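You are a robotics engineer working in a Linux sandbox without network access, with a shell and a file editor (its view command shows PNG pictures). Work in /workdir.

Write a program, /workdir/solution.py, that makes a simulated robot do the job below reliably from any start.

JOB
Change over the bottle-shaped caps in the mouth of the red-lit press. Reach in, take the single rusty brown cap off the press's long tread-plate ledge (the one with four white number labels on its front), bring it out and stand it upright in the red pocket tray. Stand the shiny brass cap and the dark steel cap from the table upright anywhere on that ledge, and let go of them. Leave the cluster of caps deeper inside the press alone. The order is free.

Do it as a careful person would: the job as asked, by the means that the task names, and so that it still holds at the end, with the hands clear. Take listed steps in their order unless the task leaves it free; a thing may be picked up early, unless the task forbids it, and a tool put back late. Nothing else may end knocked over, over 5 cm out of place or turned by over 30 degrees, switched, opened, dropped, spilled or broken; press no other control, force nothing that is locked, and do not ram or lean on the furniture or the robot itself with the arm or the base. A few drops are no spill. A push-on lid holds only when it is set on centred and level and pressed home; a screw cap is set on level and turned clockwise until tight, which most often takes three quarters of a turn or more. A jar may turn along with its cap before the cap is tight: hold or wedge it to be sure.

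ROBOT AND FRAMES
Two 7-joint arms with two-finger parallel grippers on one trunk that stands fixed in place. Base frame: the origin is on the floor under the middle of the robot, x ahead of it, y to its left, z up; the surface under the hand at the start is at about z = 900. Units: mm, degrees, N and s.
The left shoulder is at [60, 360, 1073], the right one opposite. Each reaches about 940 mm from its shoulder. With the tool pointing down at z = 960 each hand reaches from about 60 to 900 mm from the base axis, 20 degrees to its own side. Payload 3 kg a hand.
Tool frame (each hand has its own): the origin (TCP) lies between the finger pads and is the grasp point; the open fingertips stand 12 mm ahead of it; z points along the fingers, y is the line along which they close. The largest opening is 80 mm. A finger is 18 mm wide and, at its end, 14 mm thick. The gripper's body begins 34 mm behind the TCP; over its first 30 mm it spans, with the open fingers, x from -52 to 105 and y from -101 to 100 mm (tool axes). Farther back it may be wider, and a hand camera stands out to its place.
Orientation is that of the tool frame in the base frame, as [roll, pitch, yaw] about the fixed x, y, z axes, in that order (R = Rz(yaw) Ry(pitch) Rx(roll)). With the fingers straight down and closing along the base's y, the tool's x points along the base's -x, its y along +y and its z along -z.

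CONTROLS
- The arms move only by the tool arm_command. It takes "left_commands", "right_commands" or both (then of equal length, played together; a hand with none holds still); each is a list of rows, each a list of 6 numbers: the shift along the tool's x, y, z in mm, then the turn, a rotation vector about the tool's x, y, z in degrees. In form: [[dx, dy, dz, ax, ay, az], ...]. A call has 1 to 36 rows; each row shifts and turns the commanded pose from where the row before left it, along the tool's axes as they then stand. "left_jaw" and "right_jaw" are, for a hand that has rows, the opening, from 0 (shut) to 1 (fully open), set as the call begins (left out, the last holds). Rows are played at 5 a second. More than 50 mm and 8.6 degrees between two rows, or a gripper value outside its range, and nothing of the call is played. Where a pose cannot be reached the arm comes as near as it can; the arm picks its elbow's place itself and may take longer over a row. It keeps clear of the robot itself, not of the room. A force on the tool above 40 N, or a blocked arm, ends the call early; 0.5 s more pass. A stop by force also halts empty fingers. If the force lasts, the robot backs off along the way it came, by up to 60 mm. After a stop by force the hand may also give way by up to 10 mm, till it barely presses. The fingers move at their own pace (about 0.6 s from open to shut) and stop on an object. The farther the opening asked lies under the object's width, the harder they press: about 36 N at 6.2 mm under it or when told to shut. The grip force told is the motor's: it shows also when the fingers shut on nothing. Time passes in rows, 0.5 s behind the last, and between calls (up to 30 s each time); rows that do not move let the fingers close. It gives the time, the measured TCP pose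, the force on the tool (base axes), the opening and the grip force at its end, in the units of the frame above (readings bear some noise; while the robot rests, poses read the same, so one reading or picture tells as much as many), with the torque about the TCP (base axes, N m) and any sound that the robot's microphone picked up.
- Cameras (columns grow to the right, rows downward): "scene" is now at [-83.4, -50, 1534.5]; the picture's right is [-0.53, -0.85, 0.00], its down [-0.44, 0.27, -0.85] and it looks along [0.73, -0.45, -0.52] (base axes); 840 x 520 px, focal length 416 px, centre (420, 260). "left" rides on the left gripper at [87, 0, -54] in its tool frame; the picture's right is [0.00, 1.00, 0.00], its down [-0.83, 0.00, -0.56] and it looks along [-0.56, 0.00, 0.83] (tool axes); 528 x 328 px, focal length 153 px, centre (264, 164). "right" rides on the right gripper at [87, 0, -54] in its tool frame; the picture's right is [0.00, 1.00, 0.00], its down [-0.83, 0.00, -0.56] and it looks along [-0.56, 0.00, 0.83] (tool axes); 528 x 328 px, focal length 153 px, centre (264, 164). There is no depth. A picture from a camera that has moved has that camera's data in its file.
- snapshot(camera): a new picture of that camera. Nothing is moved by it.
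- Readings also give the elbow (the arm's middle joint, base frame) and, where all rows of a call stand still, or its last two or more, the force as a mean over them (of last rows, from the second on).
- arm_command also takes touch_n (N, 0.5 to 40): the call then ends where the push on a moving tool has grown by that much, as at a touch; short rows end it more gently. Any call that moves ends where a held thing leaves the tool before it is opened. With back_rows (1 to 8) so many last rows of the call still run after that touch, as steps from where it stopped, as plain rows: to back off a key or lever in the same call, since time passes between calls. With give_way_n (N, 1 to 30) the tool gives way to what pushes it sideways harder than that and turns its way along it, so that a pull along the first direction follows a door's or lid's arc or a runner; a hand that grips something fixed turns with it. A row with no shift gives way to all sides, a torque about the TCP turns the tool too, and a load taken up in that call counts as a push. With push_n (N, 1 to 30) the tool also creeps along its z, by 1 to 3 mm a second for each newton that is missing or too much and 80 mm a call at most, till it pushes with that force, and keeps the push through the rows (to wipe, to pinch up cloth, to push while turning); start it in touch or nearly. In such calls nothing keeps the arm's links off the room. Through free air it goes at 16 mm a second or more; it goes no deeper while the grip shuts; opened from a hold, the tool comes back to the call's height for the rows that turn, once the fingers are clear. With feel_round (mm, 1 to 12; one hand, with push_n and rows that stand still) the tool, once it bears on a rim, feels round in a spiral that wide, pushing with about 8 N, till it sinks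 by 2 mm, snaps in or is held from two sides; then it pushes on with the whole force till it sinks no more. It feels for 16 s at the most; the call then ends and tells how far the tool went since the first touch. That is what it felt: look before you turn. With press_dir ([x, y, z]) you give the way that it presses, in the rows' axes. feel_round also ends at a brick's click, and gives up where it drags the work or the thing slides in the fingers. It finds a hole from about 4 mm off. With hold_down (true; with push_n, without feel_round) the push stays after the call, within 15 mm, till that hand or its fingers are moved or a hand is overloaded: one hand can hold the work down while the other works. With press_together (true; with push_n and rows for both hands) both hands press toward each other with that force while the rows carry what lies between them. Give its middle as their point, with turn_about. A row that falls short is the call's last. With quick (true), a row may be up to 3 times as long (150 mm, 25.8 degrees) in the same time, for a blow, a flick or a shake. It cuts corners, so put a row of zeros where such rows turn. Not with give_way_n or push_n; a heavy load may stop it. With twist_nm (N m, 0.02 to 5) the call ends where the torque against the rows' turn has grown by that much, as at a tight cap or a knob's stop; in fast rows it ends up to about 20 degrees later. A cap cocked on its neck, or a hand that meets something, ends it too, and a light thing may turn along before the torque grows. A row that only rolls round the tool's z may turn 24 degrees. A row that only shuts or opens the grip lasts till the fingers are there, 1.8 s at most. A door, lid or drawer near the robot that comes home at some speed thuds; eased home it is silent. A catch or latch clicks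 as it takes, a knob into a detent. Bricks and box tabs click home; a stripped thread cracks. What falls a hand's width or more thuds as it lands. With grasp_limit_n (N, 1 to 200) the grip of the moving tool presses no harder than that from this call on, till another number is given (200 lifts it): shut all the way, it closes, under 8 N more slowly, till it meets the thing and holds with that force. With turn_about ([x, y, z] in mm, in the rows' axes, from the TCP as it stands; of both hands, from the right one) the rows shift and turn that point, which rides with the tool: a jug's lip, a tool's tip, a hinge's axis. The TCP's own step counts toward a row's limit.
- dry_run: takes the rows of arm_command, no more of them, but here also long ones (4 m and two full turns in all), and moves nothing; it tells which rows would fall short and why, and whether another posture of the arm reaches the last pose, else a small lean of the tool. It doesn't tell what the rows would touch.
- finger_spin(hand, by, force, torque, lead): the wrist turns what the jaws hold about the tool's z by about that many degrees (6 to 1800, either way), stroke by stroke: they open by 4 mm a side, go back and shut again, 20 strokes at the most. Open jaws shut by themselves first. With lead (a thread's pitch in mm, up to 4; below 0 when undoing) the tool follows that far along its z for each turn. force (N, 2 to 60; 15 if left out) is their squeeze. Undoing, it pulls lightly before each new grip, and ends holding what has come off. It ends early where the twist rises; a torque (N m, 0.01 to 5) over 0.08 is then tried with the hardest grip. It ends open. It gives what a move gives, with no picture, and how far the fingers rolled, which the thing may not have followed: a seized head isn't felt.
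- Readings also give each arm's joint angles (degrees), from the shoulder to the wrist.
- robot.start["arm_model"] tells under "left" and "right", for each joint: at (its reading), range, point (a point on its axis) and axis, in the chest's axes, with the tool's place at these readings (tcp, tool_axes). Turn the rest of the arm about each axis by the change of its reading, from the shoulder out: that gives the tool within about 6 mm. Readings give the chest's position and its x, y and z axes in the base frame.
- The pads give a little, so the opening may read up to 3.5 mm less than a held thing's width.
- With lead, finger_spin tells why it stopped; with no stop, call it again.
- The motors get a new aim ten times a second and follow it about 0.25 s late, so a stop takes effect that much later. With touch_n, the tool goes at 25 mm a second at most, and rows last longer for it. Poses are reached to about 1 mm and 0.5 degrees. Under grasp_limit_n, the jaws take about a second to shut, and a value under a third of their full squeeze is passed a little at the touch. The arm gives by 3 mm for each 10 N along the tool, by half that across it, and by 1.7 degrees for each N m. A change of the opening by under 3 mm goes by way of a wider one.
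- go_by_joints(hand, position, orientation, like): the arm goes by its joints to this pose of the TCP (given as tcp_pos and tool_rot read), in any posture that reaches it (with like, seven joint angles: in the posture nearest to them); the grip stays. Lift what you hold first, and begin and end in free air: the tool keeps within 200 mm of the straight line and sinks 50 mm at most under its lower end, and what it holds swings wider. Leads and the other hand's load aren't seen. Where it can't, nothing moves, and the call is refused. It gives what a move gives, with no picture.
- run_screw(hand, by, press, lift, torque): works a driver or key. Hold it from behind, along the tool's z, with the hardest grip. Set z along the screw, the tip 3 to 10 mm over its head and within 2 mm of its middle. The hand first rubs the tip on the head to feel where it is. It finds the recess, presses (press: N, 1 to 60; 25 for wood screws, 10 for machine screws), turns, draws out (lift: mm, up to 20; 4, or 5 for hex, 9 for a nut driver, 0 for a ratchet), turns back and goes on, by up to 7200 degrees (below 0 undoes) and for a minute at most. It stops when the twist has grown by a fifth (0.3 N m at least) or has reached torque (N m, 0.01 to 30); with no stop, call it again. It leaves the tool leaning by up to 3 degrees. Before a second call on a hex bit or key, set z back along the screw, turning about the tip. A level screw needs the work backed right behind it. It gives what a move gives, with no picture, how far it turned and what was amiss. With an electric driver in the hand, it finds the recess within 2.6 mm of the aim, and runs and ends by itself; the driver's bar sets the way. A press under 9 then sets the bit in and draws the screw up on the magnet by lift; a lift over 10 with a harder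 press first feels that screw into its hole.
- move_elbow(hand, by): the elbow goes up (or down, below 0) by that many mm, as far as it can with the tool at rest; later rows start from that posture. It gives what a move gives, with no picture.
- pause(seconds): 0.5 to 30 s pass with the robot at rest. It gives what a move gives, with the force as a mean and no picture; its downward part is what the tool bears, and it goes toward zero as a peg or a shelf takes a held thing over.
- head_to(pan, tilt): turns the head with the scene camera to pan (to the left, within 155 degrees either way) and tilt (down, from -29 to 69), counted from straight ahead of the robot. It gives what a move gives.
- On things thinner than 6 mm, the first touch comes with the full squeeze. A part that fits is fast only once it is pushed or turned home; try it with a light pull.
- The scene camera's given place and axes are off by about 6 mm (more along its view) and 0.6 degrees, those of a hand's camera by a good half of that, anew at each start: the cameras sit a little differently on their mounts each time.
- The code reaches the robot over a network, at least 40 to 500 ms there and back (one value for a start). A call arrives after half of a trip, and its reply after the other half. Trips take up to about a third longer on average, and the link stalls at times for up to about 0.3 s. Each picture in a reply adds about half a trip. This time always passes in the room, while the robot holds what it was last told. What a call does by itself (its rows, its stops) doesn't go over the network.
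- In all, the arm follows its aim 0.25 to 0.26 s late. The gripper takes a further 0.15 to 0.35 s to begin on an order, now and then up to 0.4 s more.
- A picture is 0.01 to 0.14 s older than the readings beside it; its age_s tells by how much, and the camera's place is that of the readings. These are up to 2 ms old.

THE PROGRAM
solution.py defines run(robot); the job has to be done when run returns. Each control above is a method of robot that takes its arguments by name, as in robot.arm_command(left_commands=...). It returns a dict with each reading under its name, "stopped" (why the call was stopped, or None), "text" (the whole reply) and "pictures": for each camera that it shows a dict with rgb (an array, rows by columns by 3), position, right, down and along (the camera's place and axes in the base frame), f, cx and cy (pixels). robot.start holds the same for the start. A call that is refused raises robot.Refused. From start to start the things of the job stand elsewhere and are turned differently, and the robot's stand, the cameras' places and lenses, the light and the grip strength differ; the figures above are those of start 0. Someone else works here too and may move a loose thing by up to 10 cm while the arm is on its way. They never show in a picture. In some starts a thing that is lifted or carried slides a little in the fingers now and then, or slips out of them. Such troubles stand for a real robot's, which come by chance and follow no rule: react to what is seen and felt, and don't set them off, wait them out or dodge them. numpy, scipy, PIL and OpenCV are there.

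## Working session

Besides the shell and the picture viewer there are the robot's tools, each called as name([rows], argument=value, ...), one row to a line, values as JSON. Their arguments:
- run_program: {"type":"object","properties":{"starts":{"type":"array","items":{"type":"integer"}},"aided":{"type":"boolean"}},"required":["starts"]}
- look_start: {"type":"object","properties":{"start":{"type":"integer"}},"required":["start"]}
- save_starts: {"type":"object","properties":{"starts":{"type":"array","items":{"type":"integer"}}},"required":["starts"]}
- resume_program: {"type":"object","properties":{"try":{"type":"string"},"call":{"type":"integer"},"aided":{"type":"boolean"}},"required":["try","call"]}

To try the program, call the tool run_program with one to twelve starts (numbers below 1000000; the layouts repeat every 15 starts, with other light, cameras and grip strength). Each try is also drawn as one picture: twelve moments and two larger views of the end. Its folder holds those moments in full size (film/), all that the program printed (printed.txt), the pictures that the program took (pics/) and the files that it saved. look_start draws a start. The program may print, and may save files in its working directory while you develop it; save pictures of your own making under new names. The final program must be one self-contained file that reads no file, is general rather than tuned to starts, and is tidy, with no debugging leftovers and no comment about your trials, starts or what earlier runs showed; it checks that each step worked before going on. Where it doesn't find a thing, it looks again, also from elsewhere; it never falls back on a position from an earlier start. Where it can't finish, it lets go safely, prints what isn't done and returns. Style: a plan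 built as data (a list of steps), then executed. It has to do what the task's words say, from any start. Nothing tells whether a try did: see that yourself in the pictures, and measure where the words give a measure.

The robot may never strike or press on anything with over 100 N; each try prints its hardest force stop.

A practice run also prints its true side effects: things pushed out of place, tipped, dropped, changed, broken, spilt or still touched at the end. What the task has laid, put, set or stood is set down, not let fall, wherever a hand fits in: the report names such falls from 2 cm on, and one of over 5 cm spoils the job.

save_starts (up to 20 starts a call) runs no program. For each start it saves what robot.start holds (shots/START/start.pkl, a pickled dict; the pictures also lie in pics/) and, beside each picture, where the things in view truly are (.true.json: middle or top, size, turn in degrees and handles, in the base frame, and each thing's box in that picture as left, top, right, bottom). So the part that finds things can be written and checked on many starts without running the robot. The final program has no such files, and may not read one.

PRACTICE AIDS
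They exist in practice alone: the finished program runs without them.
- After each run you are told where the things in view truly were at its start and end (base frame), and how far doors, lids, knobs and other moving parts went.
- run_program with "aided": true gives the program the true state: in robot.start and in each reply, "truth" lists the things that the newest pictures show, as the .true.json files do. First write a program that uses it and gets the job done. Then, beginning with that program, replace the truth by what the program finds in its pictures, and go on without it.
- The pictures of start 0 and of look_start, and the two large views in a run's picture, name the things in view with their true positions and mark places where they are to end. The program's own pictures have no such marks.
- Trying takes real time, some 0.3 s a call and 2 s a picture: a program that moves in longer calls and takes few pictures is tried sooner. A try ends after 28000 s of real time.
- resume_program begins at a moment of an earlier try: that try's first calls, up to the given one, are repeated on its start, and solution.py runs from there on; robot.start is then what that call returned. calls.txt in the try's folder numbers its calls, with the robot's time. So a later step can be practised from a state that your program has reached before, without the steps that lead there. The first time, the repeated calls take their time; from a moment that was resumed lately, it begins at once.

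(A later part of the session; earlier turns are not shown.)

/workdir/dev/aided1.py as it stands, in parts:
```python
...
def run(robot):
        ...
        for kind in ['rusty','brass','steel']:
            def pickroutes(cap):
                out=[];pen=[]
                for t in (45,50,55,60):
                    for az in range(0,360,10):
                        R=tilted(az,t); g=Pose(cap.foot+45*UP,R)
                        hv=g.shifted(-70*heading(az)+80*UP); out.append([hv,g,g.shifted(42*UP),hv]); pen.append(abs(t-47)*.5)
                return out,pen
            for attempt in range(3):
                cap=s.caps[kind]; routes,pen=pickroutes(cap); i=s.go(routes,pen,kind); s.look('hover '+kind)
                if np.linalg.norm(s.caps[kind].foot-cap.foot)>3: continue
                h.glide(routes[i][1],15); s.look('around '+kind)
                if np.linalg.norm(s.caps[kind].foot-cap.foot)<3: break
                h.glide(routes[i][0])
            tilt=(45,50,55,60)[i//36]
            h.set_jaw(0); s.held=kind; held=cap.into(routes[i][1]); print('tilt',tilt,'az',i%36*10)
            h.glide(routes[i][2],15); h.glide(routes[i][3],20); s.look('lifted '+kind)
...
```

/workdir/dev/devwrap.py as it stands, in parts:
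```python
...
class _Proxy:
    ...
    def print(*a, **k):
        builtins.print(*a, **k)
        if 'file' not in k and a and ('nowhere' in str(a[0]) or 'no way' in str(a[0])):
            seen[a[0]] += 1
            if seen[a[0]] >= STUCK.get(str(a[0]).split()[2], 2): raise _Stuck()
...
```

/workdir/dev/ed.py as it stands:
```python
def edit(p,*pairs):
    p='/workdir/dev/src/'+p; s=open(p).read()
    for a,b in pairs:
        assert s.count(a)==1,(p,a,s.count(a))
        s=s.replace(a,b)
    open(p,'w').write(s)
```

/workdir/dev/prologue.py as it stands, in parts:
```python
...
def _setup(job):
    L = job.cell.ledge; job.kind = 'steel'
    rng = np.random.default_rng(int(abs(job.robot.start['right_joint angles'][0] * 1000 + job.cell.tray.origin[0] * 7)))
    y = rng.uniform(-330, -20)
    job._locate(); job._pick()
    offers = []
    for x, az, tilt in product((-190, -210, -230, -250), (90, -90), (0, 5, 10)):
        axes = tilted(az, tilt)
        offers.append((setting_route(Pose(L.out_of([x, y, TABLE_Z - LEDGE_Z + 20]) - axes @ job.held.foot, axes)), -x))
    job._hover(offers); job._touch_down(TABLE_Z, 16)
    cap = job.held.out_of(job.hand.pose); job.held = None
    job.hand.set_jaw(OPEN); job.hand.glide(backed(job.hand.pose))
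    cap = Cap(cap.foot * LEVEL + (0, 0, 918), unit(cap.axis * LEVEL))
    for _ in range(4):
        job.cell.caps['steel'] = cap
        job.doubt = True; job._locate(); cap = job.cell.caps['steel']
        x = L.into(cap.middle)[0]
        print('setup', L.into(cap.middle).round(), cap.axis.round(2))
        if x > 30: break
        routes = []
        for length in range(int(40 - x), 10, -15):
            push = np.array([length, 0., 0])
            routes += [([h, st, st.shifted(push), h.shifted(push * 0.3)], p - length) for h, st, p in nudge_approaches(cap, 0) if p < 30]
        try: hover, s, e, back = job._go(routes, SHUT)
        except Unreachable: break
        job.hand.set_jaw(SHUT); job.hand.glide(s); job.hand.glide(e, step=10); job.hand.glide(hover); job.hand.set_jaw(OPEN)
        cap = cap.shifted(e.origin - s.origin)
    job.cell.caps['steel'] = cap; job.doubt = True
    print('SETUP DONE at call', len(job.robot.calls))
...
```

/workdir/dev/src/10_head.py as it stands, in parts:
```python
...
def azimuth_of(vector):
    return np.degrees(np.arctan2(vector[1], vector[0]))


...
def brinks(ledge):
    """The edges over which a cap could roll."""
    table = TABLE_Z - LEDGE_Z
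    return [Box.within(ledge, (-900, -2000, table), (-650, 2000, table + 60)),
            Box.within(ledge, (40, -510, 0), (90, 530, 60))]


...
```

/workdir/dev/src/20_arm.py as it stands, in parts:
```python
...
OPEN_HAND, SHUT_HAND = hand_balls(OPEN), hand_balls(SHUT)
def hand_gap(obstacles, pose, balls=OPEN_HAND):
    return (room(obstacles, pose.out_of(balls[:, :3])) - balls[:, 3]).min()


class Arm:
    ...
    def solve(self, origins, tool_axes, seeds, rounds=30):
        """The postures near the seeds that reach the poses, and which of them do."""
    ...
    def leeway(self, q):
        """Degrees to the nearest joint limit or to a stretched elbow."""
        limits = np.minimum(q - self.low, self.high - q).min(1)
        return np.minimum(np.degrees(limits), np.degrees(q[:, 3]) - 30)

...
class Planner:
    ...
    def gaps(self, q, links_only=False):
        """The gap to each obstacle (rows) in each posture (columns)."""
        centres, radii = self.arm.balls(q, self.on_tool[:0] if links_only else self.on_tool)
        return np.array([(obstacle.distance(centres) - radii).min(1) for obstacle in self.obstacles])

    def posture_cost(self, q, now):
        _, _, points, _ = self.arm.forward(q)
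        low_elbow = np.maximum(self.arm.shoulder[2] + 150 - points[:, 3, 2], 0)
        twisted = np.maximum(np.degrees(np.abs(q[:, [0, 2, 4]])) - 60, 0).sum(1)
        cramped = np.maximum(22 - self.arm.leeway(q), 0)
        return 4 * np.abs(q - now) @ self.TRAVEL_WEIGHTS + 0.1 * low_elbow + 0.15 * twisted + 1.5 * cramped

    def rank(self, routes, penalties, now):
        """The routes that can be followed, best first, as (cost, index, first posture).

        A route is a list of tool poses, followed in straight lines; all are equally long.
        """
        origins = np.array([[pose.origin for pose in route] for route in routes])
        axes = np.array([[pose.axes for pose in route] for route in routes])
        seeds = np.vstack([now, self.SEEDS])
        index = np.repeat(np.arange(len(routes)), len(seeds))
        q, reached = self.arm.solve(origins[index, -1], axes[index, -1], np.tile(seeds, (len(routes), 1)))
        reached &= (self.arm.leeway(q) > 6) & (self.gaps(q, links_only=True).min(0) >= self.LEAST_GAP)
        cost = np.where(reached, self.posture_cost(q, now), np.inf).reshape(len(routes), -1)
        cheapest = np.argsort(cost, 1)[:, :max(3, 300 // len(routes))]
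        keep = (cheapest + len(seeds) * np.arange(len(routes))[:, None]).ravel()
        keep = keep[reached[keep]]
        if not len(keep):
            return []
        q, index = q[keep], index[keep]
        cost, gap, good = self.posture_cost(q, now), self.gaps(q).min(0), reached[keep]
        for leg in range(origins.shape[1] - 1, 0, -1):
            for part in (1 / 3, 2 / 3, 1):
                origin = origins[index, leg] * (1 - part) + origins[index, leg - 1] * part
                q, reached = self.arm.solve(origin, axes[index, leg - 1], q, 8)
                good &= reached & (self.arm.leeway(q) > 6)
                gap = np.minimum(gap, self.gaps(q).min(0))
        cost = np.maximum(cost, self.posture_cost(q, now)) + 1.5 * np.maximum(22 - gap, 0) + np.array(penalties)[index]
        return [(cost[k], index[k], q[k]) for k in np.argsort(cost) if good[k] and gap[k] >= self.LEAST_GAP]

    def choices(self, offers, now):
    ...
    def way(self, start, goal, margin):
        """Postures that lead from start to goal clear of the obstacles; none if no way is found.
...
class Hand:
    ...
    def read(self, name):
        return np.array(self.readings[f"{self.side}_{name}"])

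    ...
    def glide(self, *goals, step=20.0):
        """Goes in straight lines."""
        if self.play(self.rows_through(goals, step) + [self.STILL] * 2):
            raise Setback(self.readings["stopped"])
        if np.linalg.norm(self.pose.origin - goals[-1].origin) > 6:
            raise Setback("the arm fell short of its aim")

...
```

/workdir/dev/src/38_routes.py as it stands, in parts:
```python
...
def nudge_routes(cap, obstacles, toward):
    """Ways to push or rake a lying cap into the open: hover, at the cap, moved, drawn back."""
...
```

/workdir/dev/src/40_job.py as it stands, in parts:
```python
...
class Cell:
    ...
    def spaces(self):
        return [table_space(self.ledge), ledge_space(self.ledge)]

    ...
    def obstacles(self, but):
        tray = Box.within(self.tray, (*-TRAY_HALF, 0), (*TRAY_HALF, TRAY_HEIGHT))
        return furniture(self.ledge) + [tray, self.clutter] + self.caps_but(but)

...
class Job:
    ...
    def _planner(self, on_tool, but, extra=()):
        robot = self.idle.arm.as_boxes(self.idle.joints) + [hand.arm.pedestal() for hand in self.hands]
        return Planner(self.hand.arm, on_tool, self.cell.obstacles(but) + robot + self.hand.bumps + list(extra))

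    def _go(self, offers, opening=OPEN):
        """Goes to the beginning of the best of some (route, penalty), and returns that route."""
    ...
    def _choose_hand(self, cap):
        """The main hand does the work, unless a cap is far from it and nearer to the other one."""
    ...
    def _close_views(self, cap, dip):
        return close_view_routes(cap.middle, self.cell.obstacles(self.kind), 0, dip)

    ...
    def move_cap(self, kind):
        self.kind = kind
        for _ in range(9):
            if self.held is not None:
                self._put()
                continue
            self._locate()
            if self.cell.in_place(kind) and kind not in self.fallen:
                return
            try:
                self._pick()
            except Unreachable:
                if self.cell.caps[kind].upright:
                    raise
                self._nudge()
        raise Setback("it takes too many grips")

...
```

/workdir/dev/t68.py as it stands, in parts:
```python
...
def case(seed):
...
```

```bash
cd /workdir/dev; export OMP_NUM_THREADS=1; cat > t75.py <<'E'
import sys; A=sys.argv[1:]; sys.argv=['x',A[0]]; __name__='x'
exec(open('/workdir/dev/t68.py').read())
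for seed in map(int,A[1:]):
    lay,job,cap,where=case(seed); job.cell.caps['steel']=cap; job._choose_hand(cap); job._go(job._close_views(cap,85))
    obs=job.cell.obstacles('steel')+brinks(job.cell.ledge)
    O=nudge_routes(cap,obs,job.hand.home); pl=job._planner(SHUT_HAND,'steel')
    O=[o for o in O if all(hand_gap(pl.obstacles,p,SHUT_HAND)>=3 for p in o[0])]
    print(seed,lay,where,job.hand.side,'spans',[np.linalg.norm(cap.middle-h.arm.shoulder).round() for h in job.hands],'roomy',len(O))
    if not O: continue
    R=pl.rank(*zip(*O),job.hand.joints); print(' ranked',len(R))
    tr=job._planner(OPEN_HAND,None,job.cell.spaces())
    print(' ways',[len(tr.way(job.hand.joints,q,15)) for _,_,q in R[:12]])
    # start pose feasibility by many seeds
    S=np.random.default_rng(1).uniform(job.hand.arm.low,job.hand.arm.high,(150,7)); seen=set()
    for r,_ in O:
        key=(round(azimuth_of(r[1].axes[:,2])),round(np.degrees(np.arccos(-r[1].axes[2,2]))))
        if key in seen: continue
        seen.add(key); out=[]
        for p in r[:2]:
            q,ok=job.hand.arm.solve(np.tile(p.origin,(len(S),1)),np.tile(p.axes,(len(S),1,1)),S,60)
            ok2=ok&(job.hand.arm.leeway(q)>6); G=pl.gaps(q[ok2],True) if ok2.any() else None
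            out.append((int(ok.sum()),int(ok2.sum()),None if G is None else (int(G.min(0).max()),np.degrees(q[ok2][G.min(0).argmax()]).round().astype(int).tolist())))
        print('  ',key,out)
E
python t75.py bins 5 13 28 45 52
```

```text
5 10 (33, -202, 101) right spans [np.float64(1012.0), np.float64(857.0)] roomy 32
 ranked 0
 ways []
   (11, 60) [(77, 38, (113, [-31, 25, 40, 111, -158, 12, -37])), (98, 43, (15, [-2, 55, 29, 77, 53, -20, 111]))]
   (11, 66) [(59, 33, (68, [-56, 42, 67, 118, -156, 26, -59])), (88, 37, (12, [-126, -71, 118, 76, 141, 22, 94]))]
   (-9, 60) [(96, 47, (114, [-109, -42, 115, 104, -121, -3, -16])), (56, 44, (15, [42, 59, -46, 83, -22, -6, -115]))]
   (-9, 66) [(83, 45, (102, [-108, -39, 118, 108, -127, 7, -11])), (71, 43, (10, [145, -85, -100, 83, -151, 56, -95]))]
13 13 (35, -42, 92) left spans [np.float64(961.0), np.float64(966.0)] roomy 36
 ranked 0
 ways []
   (2, 54) [(48, 42, (102, [14, 39, 18, 88, -90, 31, -81])), (0, 0, None)]
   (2, 60) [(47, 41, (102, [23, 37, 7, 89, -97, 28, -69])), (0, 0, None)]
   (2, 66) [(70, 46, (109, [59, 45, -42, 88, -89, 12, -53])), (0, 0, None)]
   (-18, 66) [(72, 38, (102, [12, 36, 10, 87, -156, 10, -29])), (0, 0, None)]
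28 9 (37, -67, 77) right spans [np.float64(997.0), np.float64(868.0)] roomy 54
 ranked 0
 ways []
   (-13, 60) [(86, 52, (115, [75, 59, -71, 88, -154, -17, 34])), (55, 42, (17, [46, 61, -49, 82, -19, -1, -112]))]
   (-13, 66) [(91, 54, (133, [82, 61, -80, 102, -111, -9, -7])), (56, 42, (13, [149, -84, -101, 82, -150, 61, -92]))]
   (7, 54) [(87, 41, (109, [56, 30, -41, 106, 142, 2, 61])), (46, 34, (39, [21, 51, -9, 83, 22, -7, -191]))]
   (7, 60) [(79, 37, (111, [6, 20, 5, 109, -157, 10, -23])), (98, 44, (12, [21, 52, -15, 85, -4, -16, -164]))]
   (7, 66) [(66, 38, (78, [-19, 21, 31, 115, -158, 22, -29])), (88, 41, (8, [-127, -71, 122, 71, 137, 13, 98]))]
45 13 (18, -68, 111) right spans [np.float64(955.0), np.float64(941.0)] roomy 121
 ranked 0
 ways []
   (-29, 60) [(47, 31, (83, [21, 54, 31, 66, -92, 71, -73])), (0, 0, None)]
   (-29, 66) [(47, 31, (70, [29, 52, 18, 68, -90, 68, -69])), (0, 0, None)]
   (21, 54) [(96, 45, (95, [22, 37, 5, 81, 146, -10, 35])), (32, 23, (4, [21, 71, 0, 44, 0, 11, -180]))]
   (21, 60) [(86, 40, (119, [39, 35, -17, 89, 150, 3, 40])), (39, 33, (-7, [27, 73, -9, 44, 29, 4, -199]))]
   (21, 66) [(74, 42, (94, [-124, -38, 142, 95, 156, 15, 45])), (36, 17, (-24, [24, 75, -1, 44, 24, -5, -202]))]
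   (1, 54) [(63, 40, (43, [65, 44, -48, 101, -32, -1, -109])), (0, 0, None)]
   (1, 60) [(76, 42, (139, [-109, -70, 101, 74, -111, -25, -2])), (48, 7, (-1, [-150, -76, 157, 36, -25, 17, -125]))]
   (1, 66) [(91, 46, (137, [-108, -65, 113, 73, -148, -13, 29])), (44, 20, (1, [27, 75, -16, 36, -54, 15, -103]))]
   (-19, 54) [(45, 35, (81, [13, 48, 34, 77, -90, 58, -78])), (0, 0, None)]
   (-19, 60) [(45, 35, (68, [22, 45, 21, 78, -90, 55, -72])), (0, 0, None)]
   (-19, 66) [(45, 34, (57, [23, 45, 20, 80, -97, 57, -66])), (0, 0, None)]
   (21, 50) [(82, 44, (109, [33, 44, 0, 75, 142, -15, 44])), (0, 0, None)]
52 14 (20, -199, 88) right spans [np.float64(1030.0), np.float64(837.0)] roomy 79
 ranked 6
 ways [3, 3, 4, 3, 3, 3]
   (-2, 50) [(92, 40, (108, [42, 24, -39, 107, -142, -6, -21])), (49, 37, (45, [28, 47, -21, 90, 35, -3, -193]))]
   (-2, 54) [(91, 40, (119, [-144, -21, 149, 110, -144, 1, -22])), (68, 42, (31, [25, 48, -17, 91, 26, -10, -187]))]
   (-2, 60) [(78, 33, (115, [36, 19, -29, 114, -152, 10, -14])), (99, 45, (17, [-47, 90, 85, 89, -144, 49, -112]))]
   (-2, 66) [(70, 38, (103, [-142, -17, 151, 119, -156, 20, -10])), (93, 43, (10, [-128, -70, 121, 76, 141, 9, 96]))]
   (-22, 60) [(89, 51, (101, [75, 68, -81, 89, -138, -25, 30])), (57, 44, (18, [47, 60, -53, 88, -23, 2, -103]))]
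   (-22, 66) [(88, 52, (119, [79, 74, -86, 94, -130, -21, 27])), (59, 46, (21, [-37, 79, 77, 88, -147, 67, -86]))]
   (18, 60) [(85, 46, (113, [-33, 21, 39, 113, 146, 9, 15])), (101, 55, (24, [57, 83, -80, 88, 141, 48, 105]))]
   (18, 66) [(83, 48, (106, [142, -21, -138, 117, 152, 18, 8])), (98, 48, (22, [54, 71, -68, 88, 145, 41, 87]))]
```

```bash
cd /workdir/dev; export OMP_NUM_THREADS=1; cat > /tmp/e.py <<'E'
exec(open('/workdir/dev/ed.py').read())
edit('20_arm.py',
('''        q, reached = self.arm.solve(origins[index, -1], axes[index, -1], np.tile(seeds, (len(routes), 1)))
''','''        tightest = np.argmin([round(hand_gap(self.obstacles, pose, self.on_tool)) for pose in routes[0]])
        q, reached = self.arm.solve(origins[index, tightest], axes[index, tightest], np.tile(seeds, (len(routes), 1)))
'''),
('''        q, index = q[keep], index[keep]
        cost, gap, good = self.posture_cost(q, now), self.gaps(q).min(0), reached[keep]
        for leg in range(origins.shape[1] - 1, 0, -1):
            for part in (1 / 3, 2 / 3, 1):
                origin = origins[index, leg] * (1 - part) + origins[index, leg - 1] * part
                q, reached = self.arm.solve(origin, axes[index, leg - 1], q, 8)
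                good &= reached & (self.arm.leeway(q) > 6)
                gap = np.minimum(gap, self.gaps(q).min(0))
''','''        there, index = q[keep], index[keep]
        cost, gap, good = self.posture_cost(there, now), self.gaps(there).min(0), reached[keep]
        for stations in (range(tightest, len(routes[0])), range(tightest, -1, -1)):
            q = there
            for (a, b), part in product(zip(stations, stations[1:]), (1 / 3, 2 / 3, 1)):
                origin = origins[index, a] * (1 - part) + origins[index, b] * part
                q, reached = self.arm.solve(origin, axes[index, b], q, 8)
                good &= reached & (self.arm.leeway(q) > 6)
                gap = np.minimum(gap, self.gaps(q).min(0))
'''))
E
python /tmp/e.py; timeout 570 python t68.py bins 0 60
```

```text
Counter({'rake tilt54': 20, 'grasp': 19, 'rake tilt66': 13, 'rake tilt60': 4, 'NONE': 3, 'rake-axial tilt60': 1}) cpu mean 7.483333333333333 max 23
(13, 13, (35, -42, 92), 'NONE', 11)
(45, 13, (18, -68, 111), 'NONE', 9)
(49, 0, (25, -473, -131), 'rake-axial tilt60', 23)
(52, 14, (20, -199, 88), 'NONE', 12)
```

```bash
cd /workdir/dev; export OMP_NUM_THREADS=1; timeout 200 python t71.py | cut -c1-250;  timeout 370 python t68.py under 0 60
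```

```text
0 | rusty x48 az-10 tilt55 draw-78 -> low-379 az165 [-458. -393.] 3s | steel x-487 az-60 tilt45 draw7 -> low-480 az0 [ -30. -200.] 6s | brass x-529 az-100 tilt50 draw49 -> low-480 az0 [-30. -50.] 5s
1 | rusty x-13 az-10 tilt45 draw-17 -> low-488 az-165 [-556. -393.] 5s | steel x-558 az-10 tilt45 draw78 -> low-480 az0 [ -30. -250.] 6s | brass x-583 az-90 tilt45 draw103 -> low-480 az0 [ -30. -100.] 4s
2 | rusty x-38 az0 tilt45 draw0 -> low-501 az180 [-572. -393.] 4s | steel x-567 az-10 tilt45 draw87 -> low-480 az0 [ -30. -250.] 6s | brass x-587 az-60 tilt50 draw107 -> low-480 az0 [ -30. -100.] 5s
3 | rusty x25 az-10 tilt45 draw-55 -> low-416 az-150 [-478. -393.] 5s | steel x-501 az-20 tilt45 draw21 -> low-480 az0 [ -30. -250.] 6s | brass x-544 az-60 tilt45 draw64 -> low-480 az0 [ -30. -100.] 5s
4 | rusty x40 az-10 tilt45 draw-70 -> low-475 az-150 [-536. -393.] 4s | steel x-535 az-20 tilt45 draw55 -> low-480 az0 [ -30. -250.] 6s | brass x-572 az-100 tilt50 draw92 -> low-480 az0 [ -30. -100.] 5s
5 | rusty x-26 az-10 tilt45 draw-4 -> low-410 az-135 [-460. -393.] 5s | steel x-467 az-40 tilt45 draw0 -> low-467 az0 [ -30. -250.] 6s | brass x-490 az-90 tilt45 draw10 -> low-480 az0 [ -30. -100.] 5s
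6 | rusty x0 az0 tilt45 draw-30 -> low-487 az180 [-558. -393.] 4s | steel x-566 az-60 tilt45 draw86 -> low-480 az0 [ -30. -275.] 6s | brass x-607 az-110 tilt45 draw127 -> low-480 az20 [ -30. -125.] 4s
7 | rusty x17 az-10 tilt45 draw-47 -> low-466 az165 [-534. -393.] 5s | steel x-534 az-10 tilt45 draw54 -> low-480 az0 [ -30. -175.] 6s | brass x-565 az-100 tilt45 draw85 -> low-480 az0 [-30.  -0.] 5s
8 | rusty x12 az0 tilt45 draw-42 -> low-507 az180 [-578. -393.] 4s | steel x-576 az0 tilt45 draw96 -> low-480 az0 [ -30. -250.] 6s | brass x-613 az-80 tilt45 draw133 -> low-480 az0 [ -30. -100.] 4s
9 | rusty x13 az-10 tilt45 draw-43 -> low-411 az-150 [-472. -393.] 5s | steel x-495 az-50 tilt45 draw15 -> low-480 az0 [ -30. -250.] 6s | brass x-513 az-70 tilt45 draw33 -> low-480 az0 [ -30. -100.] 4s
10 | rusty x-20 az0 tilt45 draw-10 -> low-476 az-165 [-544. -393.] 4s | steel x-544 az0 tilt45 draw64 -> low-480 az0 [ -30. -225.] 5s | brass x-588 az-60 tilt50 draw108 -> low-480 az0 [-30. -75.] 4s
11 | rusty x7 az0 tilt45 draw-37 -> low-523 az-165 [-592. -393.] 4s | steel x-603 az0 tilt45 draw123 -> low-480 az0 [ -30. -250.] 5s | brass x-627 az-40 tilt45 draw147 -> low-480 az10 [ -30. -100.] 4s
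12 | rusty x24 az-10 tilt45 draw-54 -> low-448 az-150 [-510. -393.] 4s | steel x-449 az-30 tilt45 draw0 -> low-449 az0 [ -30. -250.] 5s | brass x-508 az-100 tilt45 draw28 -> low-480 az0 [ -30. -100.] 4s
13 | rusty x-38 az0 tilt45 draw0 -> low-480 az-165 [-548. -393.] 3s | steel x-570 az0 tilt45 draw90 -> low-480 az0 [ -30. -250.] 4s | brass x-616 az-60 tilt45 draw136 -> low-480 az20 [ -30. -100.] 4s
14 | rusty x20 az-10 tilt45 draw-50 -> low-419 az-120 [-454. -393.] 4s | steel x-470 az-30 tilt45 draw0 -> low-470 az0 [ -30. -250.] 5s | brass x-487 az-80 tilt45 draw7 -> low-480 az0 [ -30. -100.] 5s
Counter({'grasp': 51, 'rake tilt66': 6, 'rake tilt54': 2, 'push-axial tilt50': 1}) cpu mean 2.95 max 10
```

```bash
cd /workdir/dev; export OMP_NUM_THREADS=1; cat > /tmp/e.py <<'E'
exec(open('/workdir/dev/ed.py').read())
edit('20_arm.py',
('''        cost = np.maximum(cost, self.posture_cost(q, now)) + 1.5 * np.maximum(22 - gap, 0) + np.array(penalties)[index]
''','''            cost = np.maximum(cost, self.posture_cost(q, now))
        cost += 1.5 * np.maximum(22 - gap, 0) + np.array(penalties)[index]
'''))
s=open('/workdir/dev/prologue.py').read()
s=s.replace("    L = job.cell.ledge; job.kind = 'steel'\n","    L = job.cell.ledge; job.kind = 'steel'\n    if job.robot.r.start.get('clock', 0) > 1: return\n").replace("glide(e, step=10)","glide(e, step=22)").replace("if x > 30: break","if x > 15: break").replace("range(4):","range(3):")
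open('/workdir/dev/prologue.py','w').write(s)
E
python /tmp/e.py; ./build.sh dev; cat prologue.py >> ../solution.py; python -c "compile(open('/workdir/solution.py').read(),'s','exec')"; sed -n '/def rank/,/def choices/p' src/20_arm.py
```

```text
1913 lines
    def rank(self, routes, penalties, now):
        """The routes that can be followed, best first, as (cost, index, first posture).

        A route is a list of tool poses, followed in straight lines; all are equally long.
        """
        origins = np.array([[pose.origin for pose in route] for route in routes])
        axes = np.array([[pose.axes for pose in route] for route in routes])
        seeds = np.vstack([now, self.SEEDS])
        index = np.repeat(np.arange(len(routes)), len(seeds))
        tightest = np.argmin([round(hand_gap(self.obstacles, pose, self.on_tool)) for pose in routes[0]])
        q, reached = self.arm.solve(origins[index, tightest], axes[index, tightest], np.tile(seeds, (len(routes), 1)))
        reached &= (self.arm.leeway(q) > 6) & (self.gaps(q, links_only=True).min(0) >= self.LEAST_GAP)
        cost = np.where(reached, self.posture_cost(q, now), np.inf).reshape(len(routes), -1)
        cheapest = np.argsort(cost, 1)[:, :max(3, 300 // len(routes))]
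        keep = (cheapest + len(seeds) * np.arange(len(routes))[:, None]).ravel()
        keep = keep[reached[keep]]
        if not len(keep):
            return []
        there, index = q[keep], index[keep]
        cost, gap, good = self.posture_cost(there, now), self.gaps(there).min(0), reached[keep]
        for stations in (range(tightest, len(routes[0])), range(tightest, -1, -1)):
            q = there
            for (a, b), part in product(zip(stations, stations[1:]), (1 / 3, 2 / 3, 1)):
                origin = origins[index, a] * (1 - part) + origins[index, b] * part
                q, reached = self.arm.solve(origin, axes[index, b], q, 8)
                good &= reached & (self.arm.leeway(q) > 6)
                gap = np.minimum(gap, self.gaps(q).min(0))
            cost = np.maximum(cost, self.posture_cost(q, now))
        cost += 1.5 * np.maximum(22 - gap, 0) + np.array(penalties)[index]
        return [(cost[k], index[k], q[k]) for k in np.argsort(cost) if good[k] and gap[k] >= self.LEAST_GAP]

    def choices(self, offers, now):
```

resume_program(try="032_start400", call=74, aided=true)

```text
start 400: the program ran to its end; ended at 155 s after 9 calls; force stops 3, the hardest at 40 N; side effects: cap stock tipped; picture: runs/033_start400/film.png
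truly, at the start (base frame, mm): rusty cap middle [835.0, -330.0, 1205.0], turned -90.0 degrees; pocket tray middle [279.0, -330.0, 915.0], turned -90.0 degrees; brass master cap middle [267.0, -120.0, 939.0], turned -131.0 degrees; tread plate ledge top [855.0, 0.0, 1166.0], turned -90.0 degrees; stock steel cap middle [311.0, 36.0, 939.0], turned 28.0 degrees; right start button middle [485.0, -255.0, 962.0], slid to -0.0 (shut 0.0, open 4.0)
truly, at the end (base frame, mm): rusty cap middle [835.0, -330.0, 1205.0], turned -90.0 degrees; pocket tray middle [279.0, -330.0, 915.0], turned -90.0 degrees; brass master cap middle [267.0, -120.0, 939.0], turned -131.0 degrees; tread plate ledge top [855.0, 0.0, 1166.0], turned -90.0 degrees; stock steel cap middle [873.0, -253.0, 918.0], turned -180.0 degrees; right start button middle [485.0, -255.0, 962.0], slid to -0.0 (shut 0.0, open 4.0); inner right reject bin middle [1016.0, -128.0, 967.0], turned -90.0 degrees; scouring sponge middle [459.0, -110.0, 916.0]; right reject bin middle [1016.0, -385.0, 967.0], turned -90.0 degrees; pocket tray middle [477.0, -460.0, 915.0], turned -93.0 degrees; inner left reject bin middle [1016.0, 128.0, 967.0], turned -90.0 degrees
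truly, parts that move: right start button slides from 0 (shut) to 4 (open) mm: -0 at the start, -0 to -0 on the way, -0 at the end; gauge plunger slides from 0 (shut) to 32 (open) mm: -0 at the start, -0 to -0 on the way, -0 at the end; left start button slides from 0 (shut) to 4 (open) mm: -0 at the start, -0 to -0 on the way, -0 at the end
find the tray and the ledge: stopped in row 3 (right hand): the force on the tool passed its limit at 40 N (the readings are from after the stop); the commanded pose is now the measured one
find the tray and the ledge: stopped in row 4 (right hand): the force on the tool passed its limit at 40 N (the readings are from after the stop); the commanded pose is now the measured one
Not done: the rusty cap is not known to stand in the tray; the brass cap is not known to stand on the ledge; the steel cap is not known to stand on the ledge
cpu 0 clock 154.6
```

run_program(starts=[407,408], aided=true)

```text
start 407: the program ran to its end; ended at 372 s after 171 calls; force stops 0; side effects: none; picture: runs/034_start407/film.png
truly, at the start (base frame, mm): rusty cap middle [817.0, -343.0, 1205.0], turned -140.0 degrees; pocket tray middle [252.0, -330.0, 915.0], turned -90.0 degrees; brass master cap middle [268.0, -116.0, 939.0], turned 3.0 degrees; tread plate ledge top [855.0, 0.0, 1166.0], turned -90.0 degrees; stock steel cap middle [288.0, 16.0, 939.0], turned 164.0 degrees; right start button middle [485.0, -255.0, 962.0], slid to -0.0 (shut 0.0, open 4.0)
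truly, at the end (base frame, mm): rusty cap middle [817.0, -343.0, 1205.0], turned -140.0 degrees; pocket tray middle [252.0, -330.0, 915.0], turned -90.0 degrees; brass master cap middle [268.0, -116.0, 939.0], turned 3.0 degrees; tread plate ledge top [855.0, 0.0, 1166.0], turned -90.0 degrees; stock steel cap middle [826.0, -200.0, 1205.0], turned -152.0 degrees; right start button middle [485.0, -255.0, 962.0], slid to -0.0 (shut 0.0, open 4.0); inner right reject bin middle [1016.0, -128.0, 967.0], turned -90.0 degrees
truly, parts that move: right start button slides from 0 (shut) to 4 (open) mm: -0 at the start, -0 to -0 on the way, -0 at the end; parts scale tare button slides from 0 (shut) to 2 (open) mm: -0 at the start, -0 to -0 on the way, -0 at the end; left start button slides from 0 (shut) to 4 (open) mm: -0 at the start, -0 to -0 on the way, -0 at the end
setup [-165. -179. -248.] [ 0.06 -1.    0.  ]
setup [   8. -182. -248.] [ 0.02 -1.    0.  ]
setup [  20. -183. -248.] [ 0. -1.  0.]
SETUP DONE at call 79
nudge from [  20. -182. -248.] [ 0.01 -1.    0.  ] call 87
nudge from [   8. -183. -248.] [-0.02 -1.    0.  ] call 108
nudge from [ -14. -182. -248.] [-0.07 -1.    0.  ] call 127
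Not done: the rusty cap is not known to stand in the tray; the brass cap is not known to stand on the ledge; the steel cap is not known to stand on the ledge
cpu 53 clock 371.8

start 408: the program ran to its end; ended at 474 s after 242 calls; force stops 0; side effects: none; picture: runs/034_start408/film.png
truly, at the start (base frame, mm): rusty cap middle [880.0, -410.0, 1205.0], turned -14.0 degrees; pocket tray middle [346.0, -430.0, 915.0], turned -90.0 degrees; brass master cap middle [311.0, -165.0, 939.0], turned -63.0 degrees; tread plate ledge top [855.0, -100.0, 1166.0], turned -90.0 degrees; stock steel cap middle [354.0, -22.0, 939.0], turned -49.0 degrees; left start button middle [485.0, 155.0, 962.0], slid to -0.0 (shut 0.0, open 4.0)
truly, at the end (base frame, mm): rusty cap middle [880.0, -410.0, 1205.0], turned -14.0 degrees; pocket tray middle [346.0, -430.0, 915.0], turned -90.0 degrees; brass master cap middle [311.0, -165.0, 939.0], turned -63.0 degrees; tread plate ledge top [855.0, -100.0, 1166.0], turned -90.0 degrees; stock steel cap middle [825.0, -274.0, 1205.0], turned 96.0 degrees; right start button middle [485.0, -355.0, 962.0], slid to -0.0 (shut 0.0, open 4.0); scouring sponge middle [526.0, -210.0, 916.0]
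truly, parts that move: left start button slides from 0 (shut) to 4 (open) mm: -0 at the start, -0 to -0 on the way, -0 at the end; right start button slides from 0 (shut) to 4 (open) mm: -0 at the start, -0 to -0 on the way, -0 at the end; gauge plunger slides from 0 (shut) to 32 (open) mm: -0 at the start, -0 to -0 on the way, -0 at the end; parts scale tare button slides from 0 (shut) to 2 (open) mm: -0 at the start, -0 to -0 on the way, -0 at the end
setup [-191. -200. -248.] [-0.13 -0.99  0.  ]
setup [ -50. -200. -248.] [ 0. -1.  0.]
setup [  29. -200. -248.] [-0.01 -1.    0.  ]
SETUP DONE at call 77
nudge from [  28. -199. -248.] [-0.1  -0.99  0.  ] call 87
nudge from [  19. -200. -248.] [ 0.01 -1.    0.  ] call 112
nudge from [   7. -200. -248.] [ 0.02 -1.    0.  ] call 137
stand the steel cap: it takes too many grips
Not done: the rusty cap is not known to stand in the tray; the brass cap is not known to stand on the ledge; the steel cap is not known to stand on the ledge
cpu 72 clock 474.0
```

```bash
cd /workdir/dev; cat > /tmp/e.py <<'E'
exec(open('/workdir/dev/ed.py').read())
edit('40_job.py',("for _ in range(9):","for _ in range(14):"))
E
python /tmp/e.py; ./build.sh; awk 'length>120' ../solution.py; python -m pyflakes ../solution.py 2>&1 | head; rm -rf src_035; cp -r src src_035; cp ../solution.py solution_035.py
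```

```text
1872 lines
python3.13: No module named pyflakes
```

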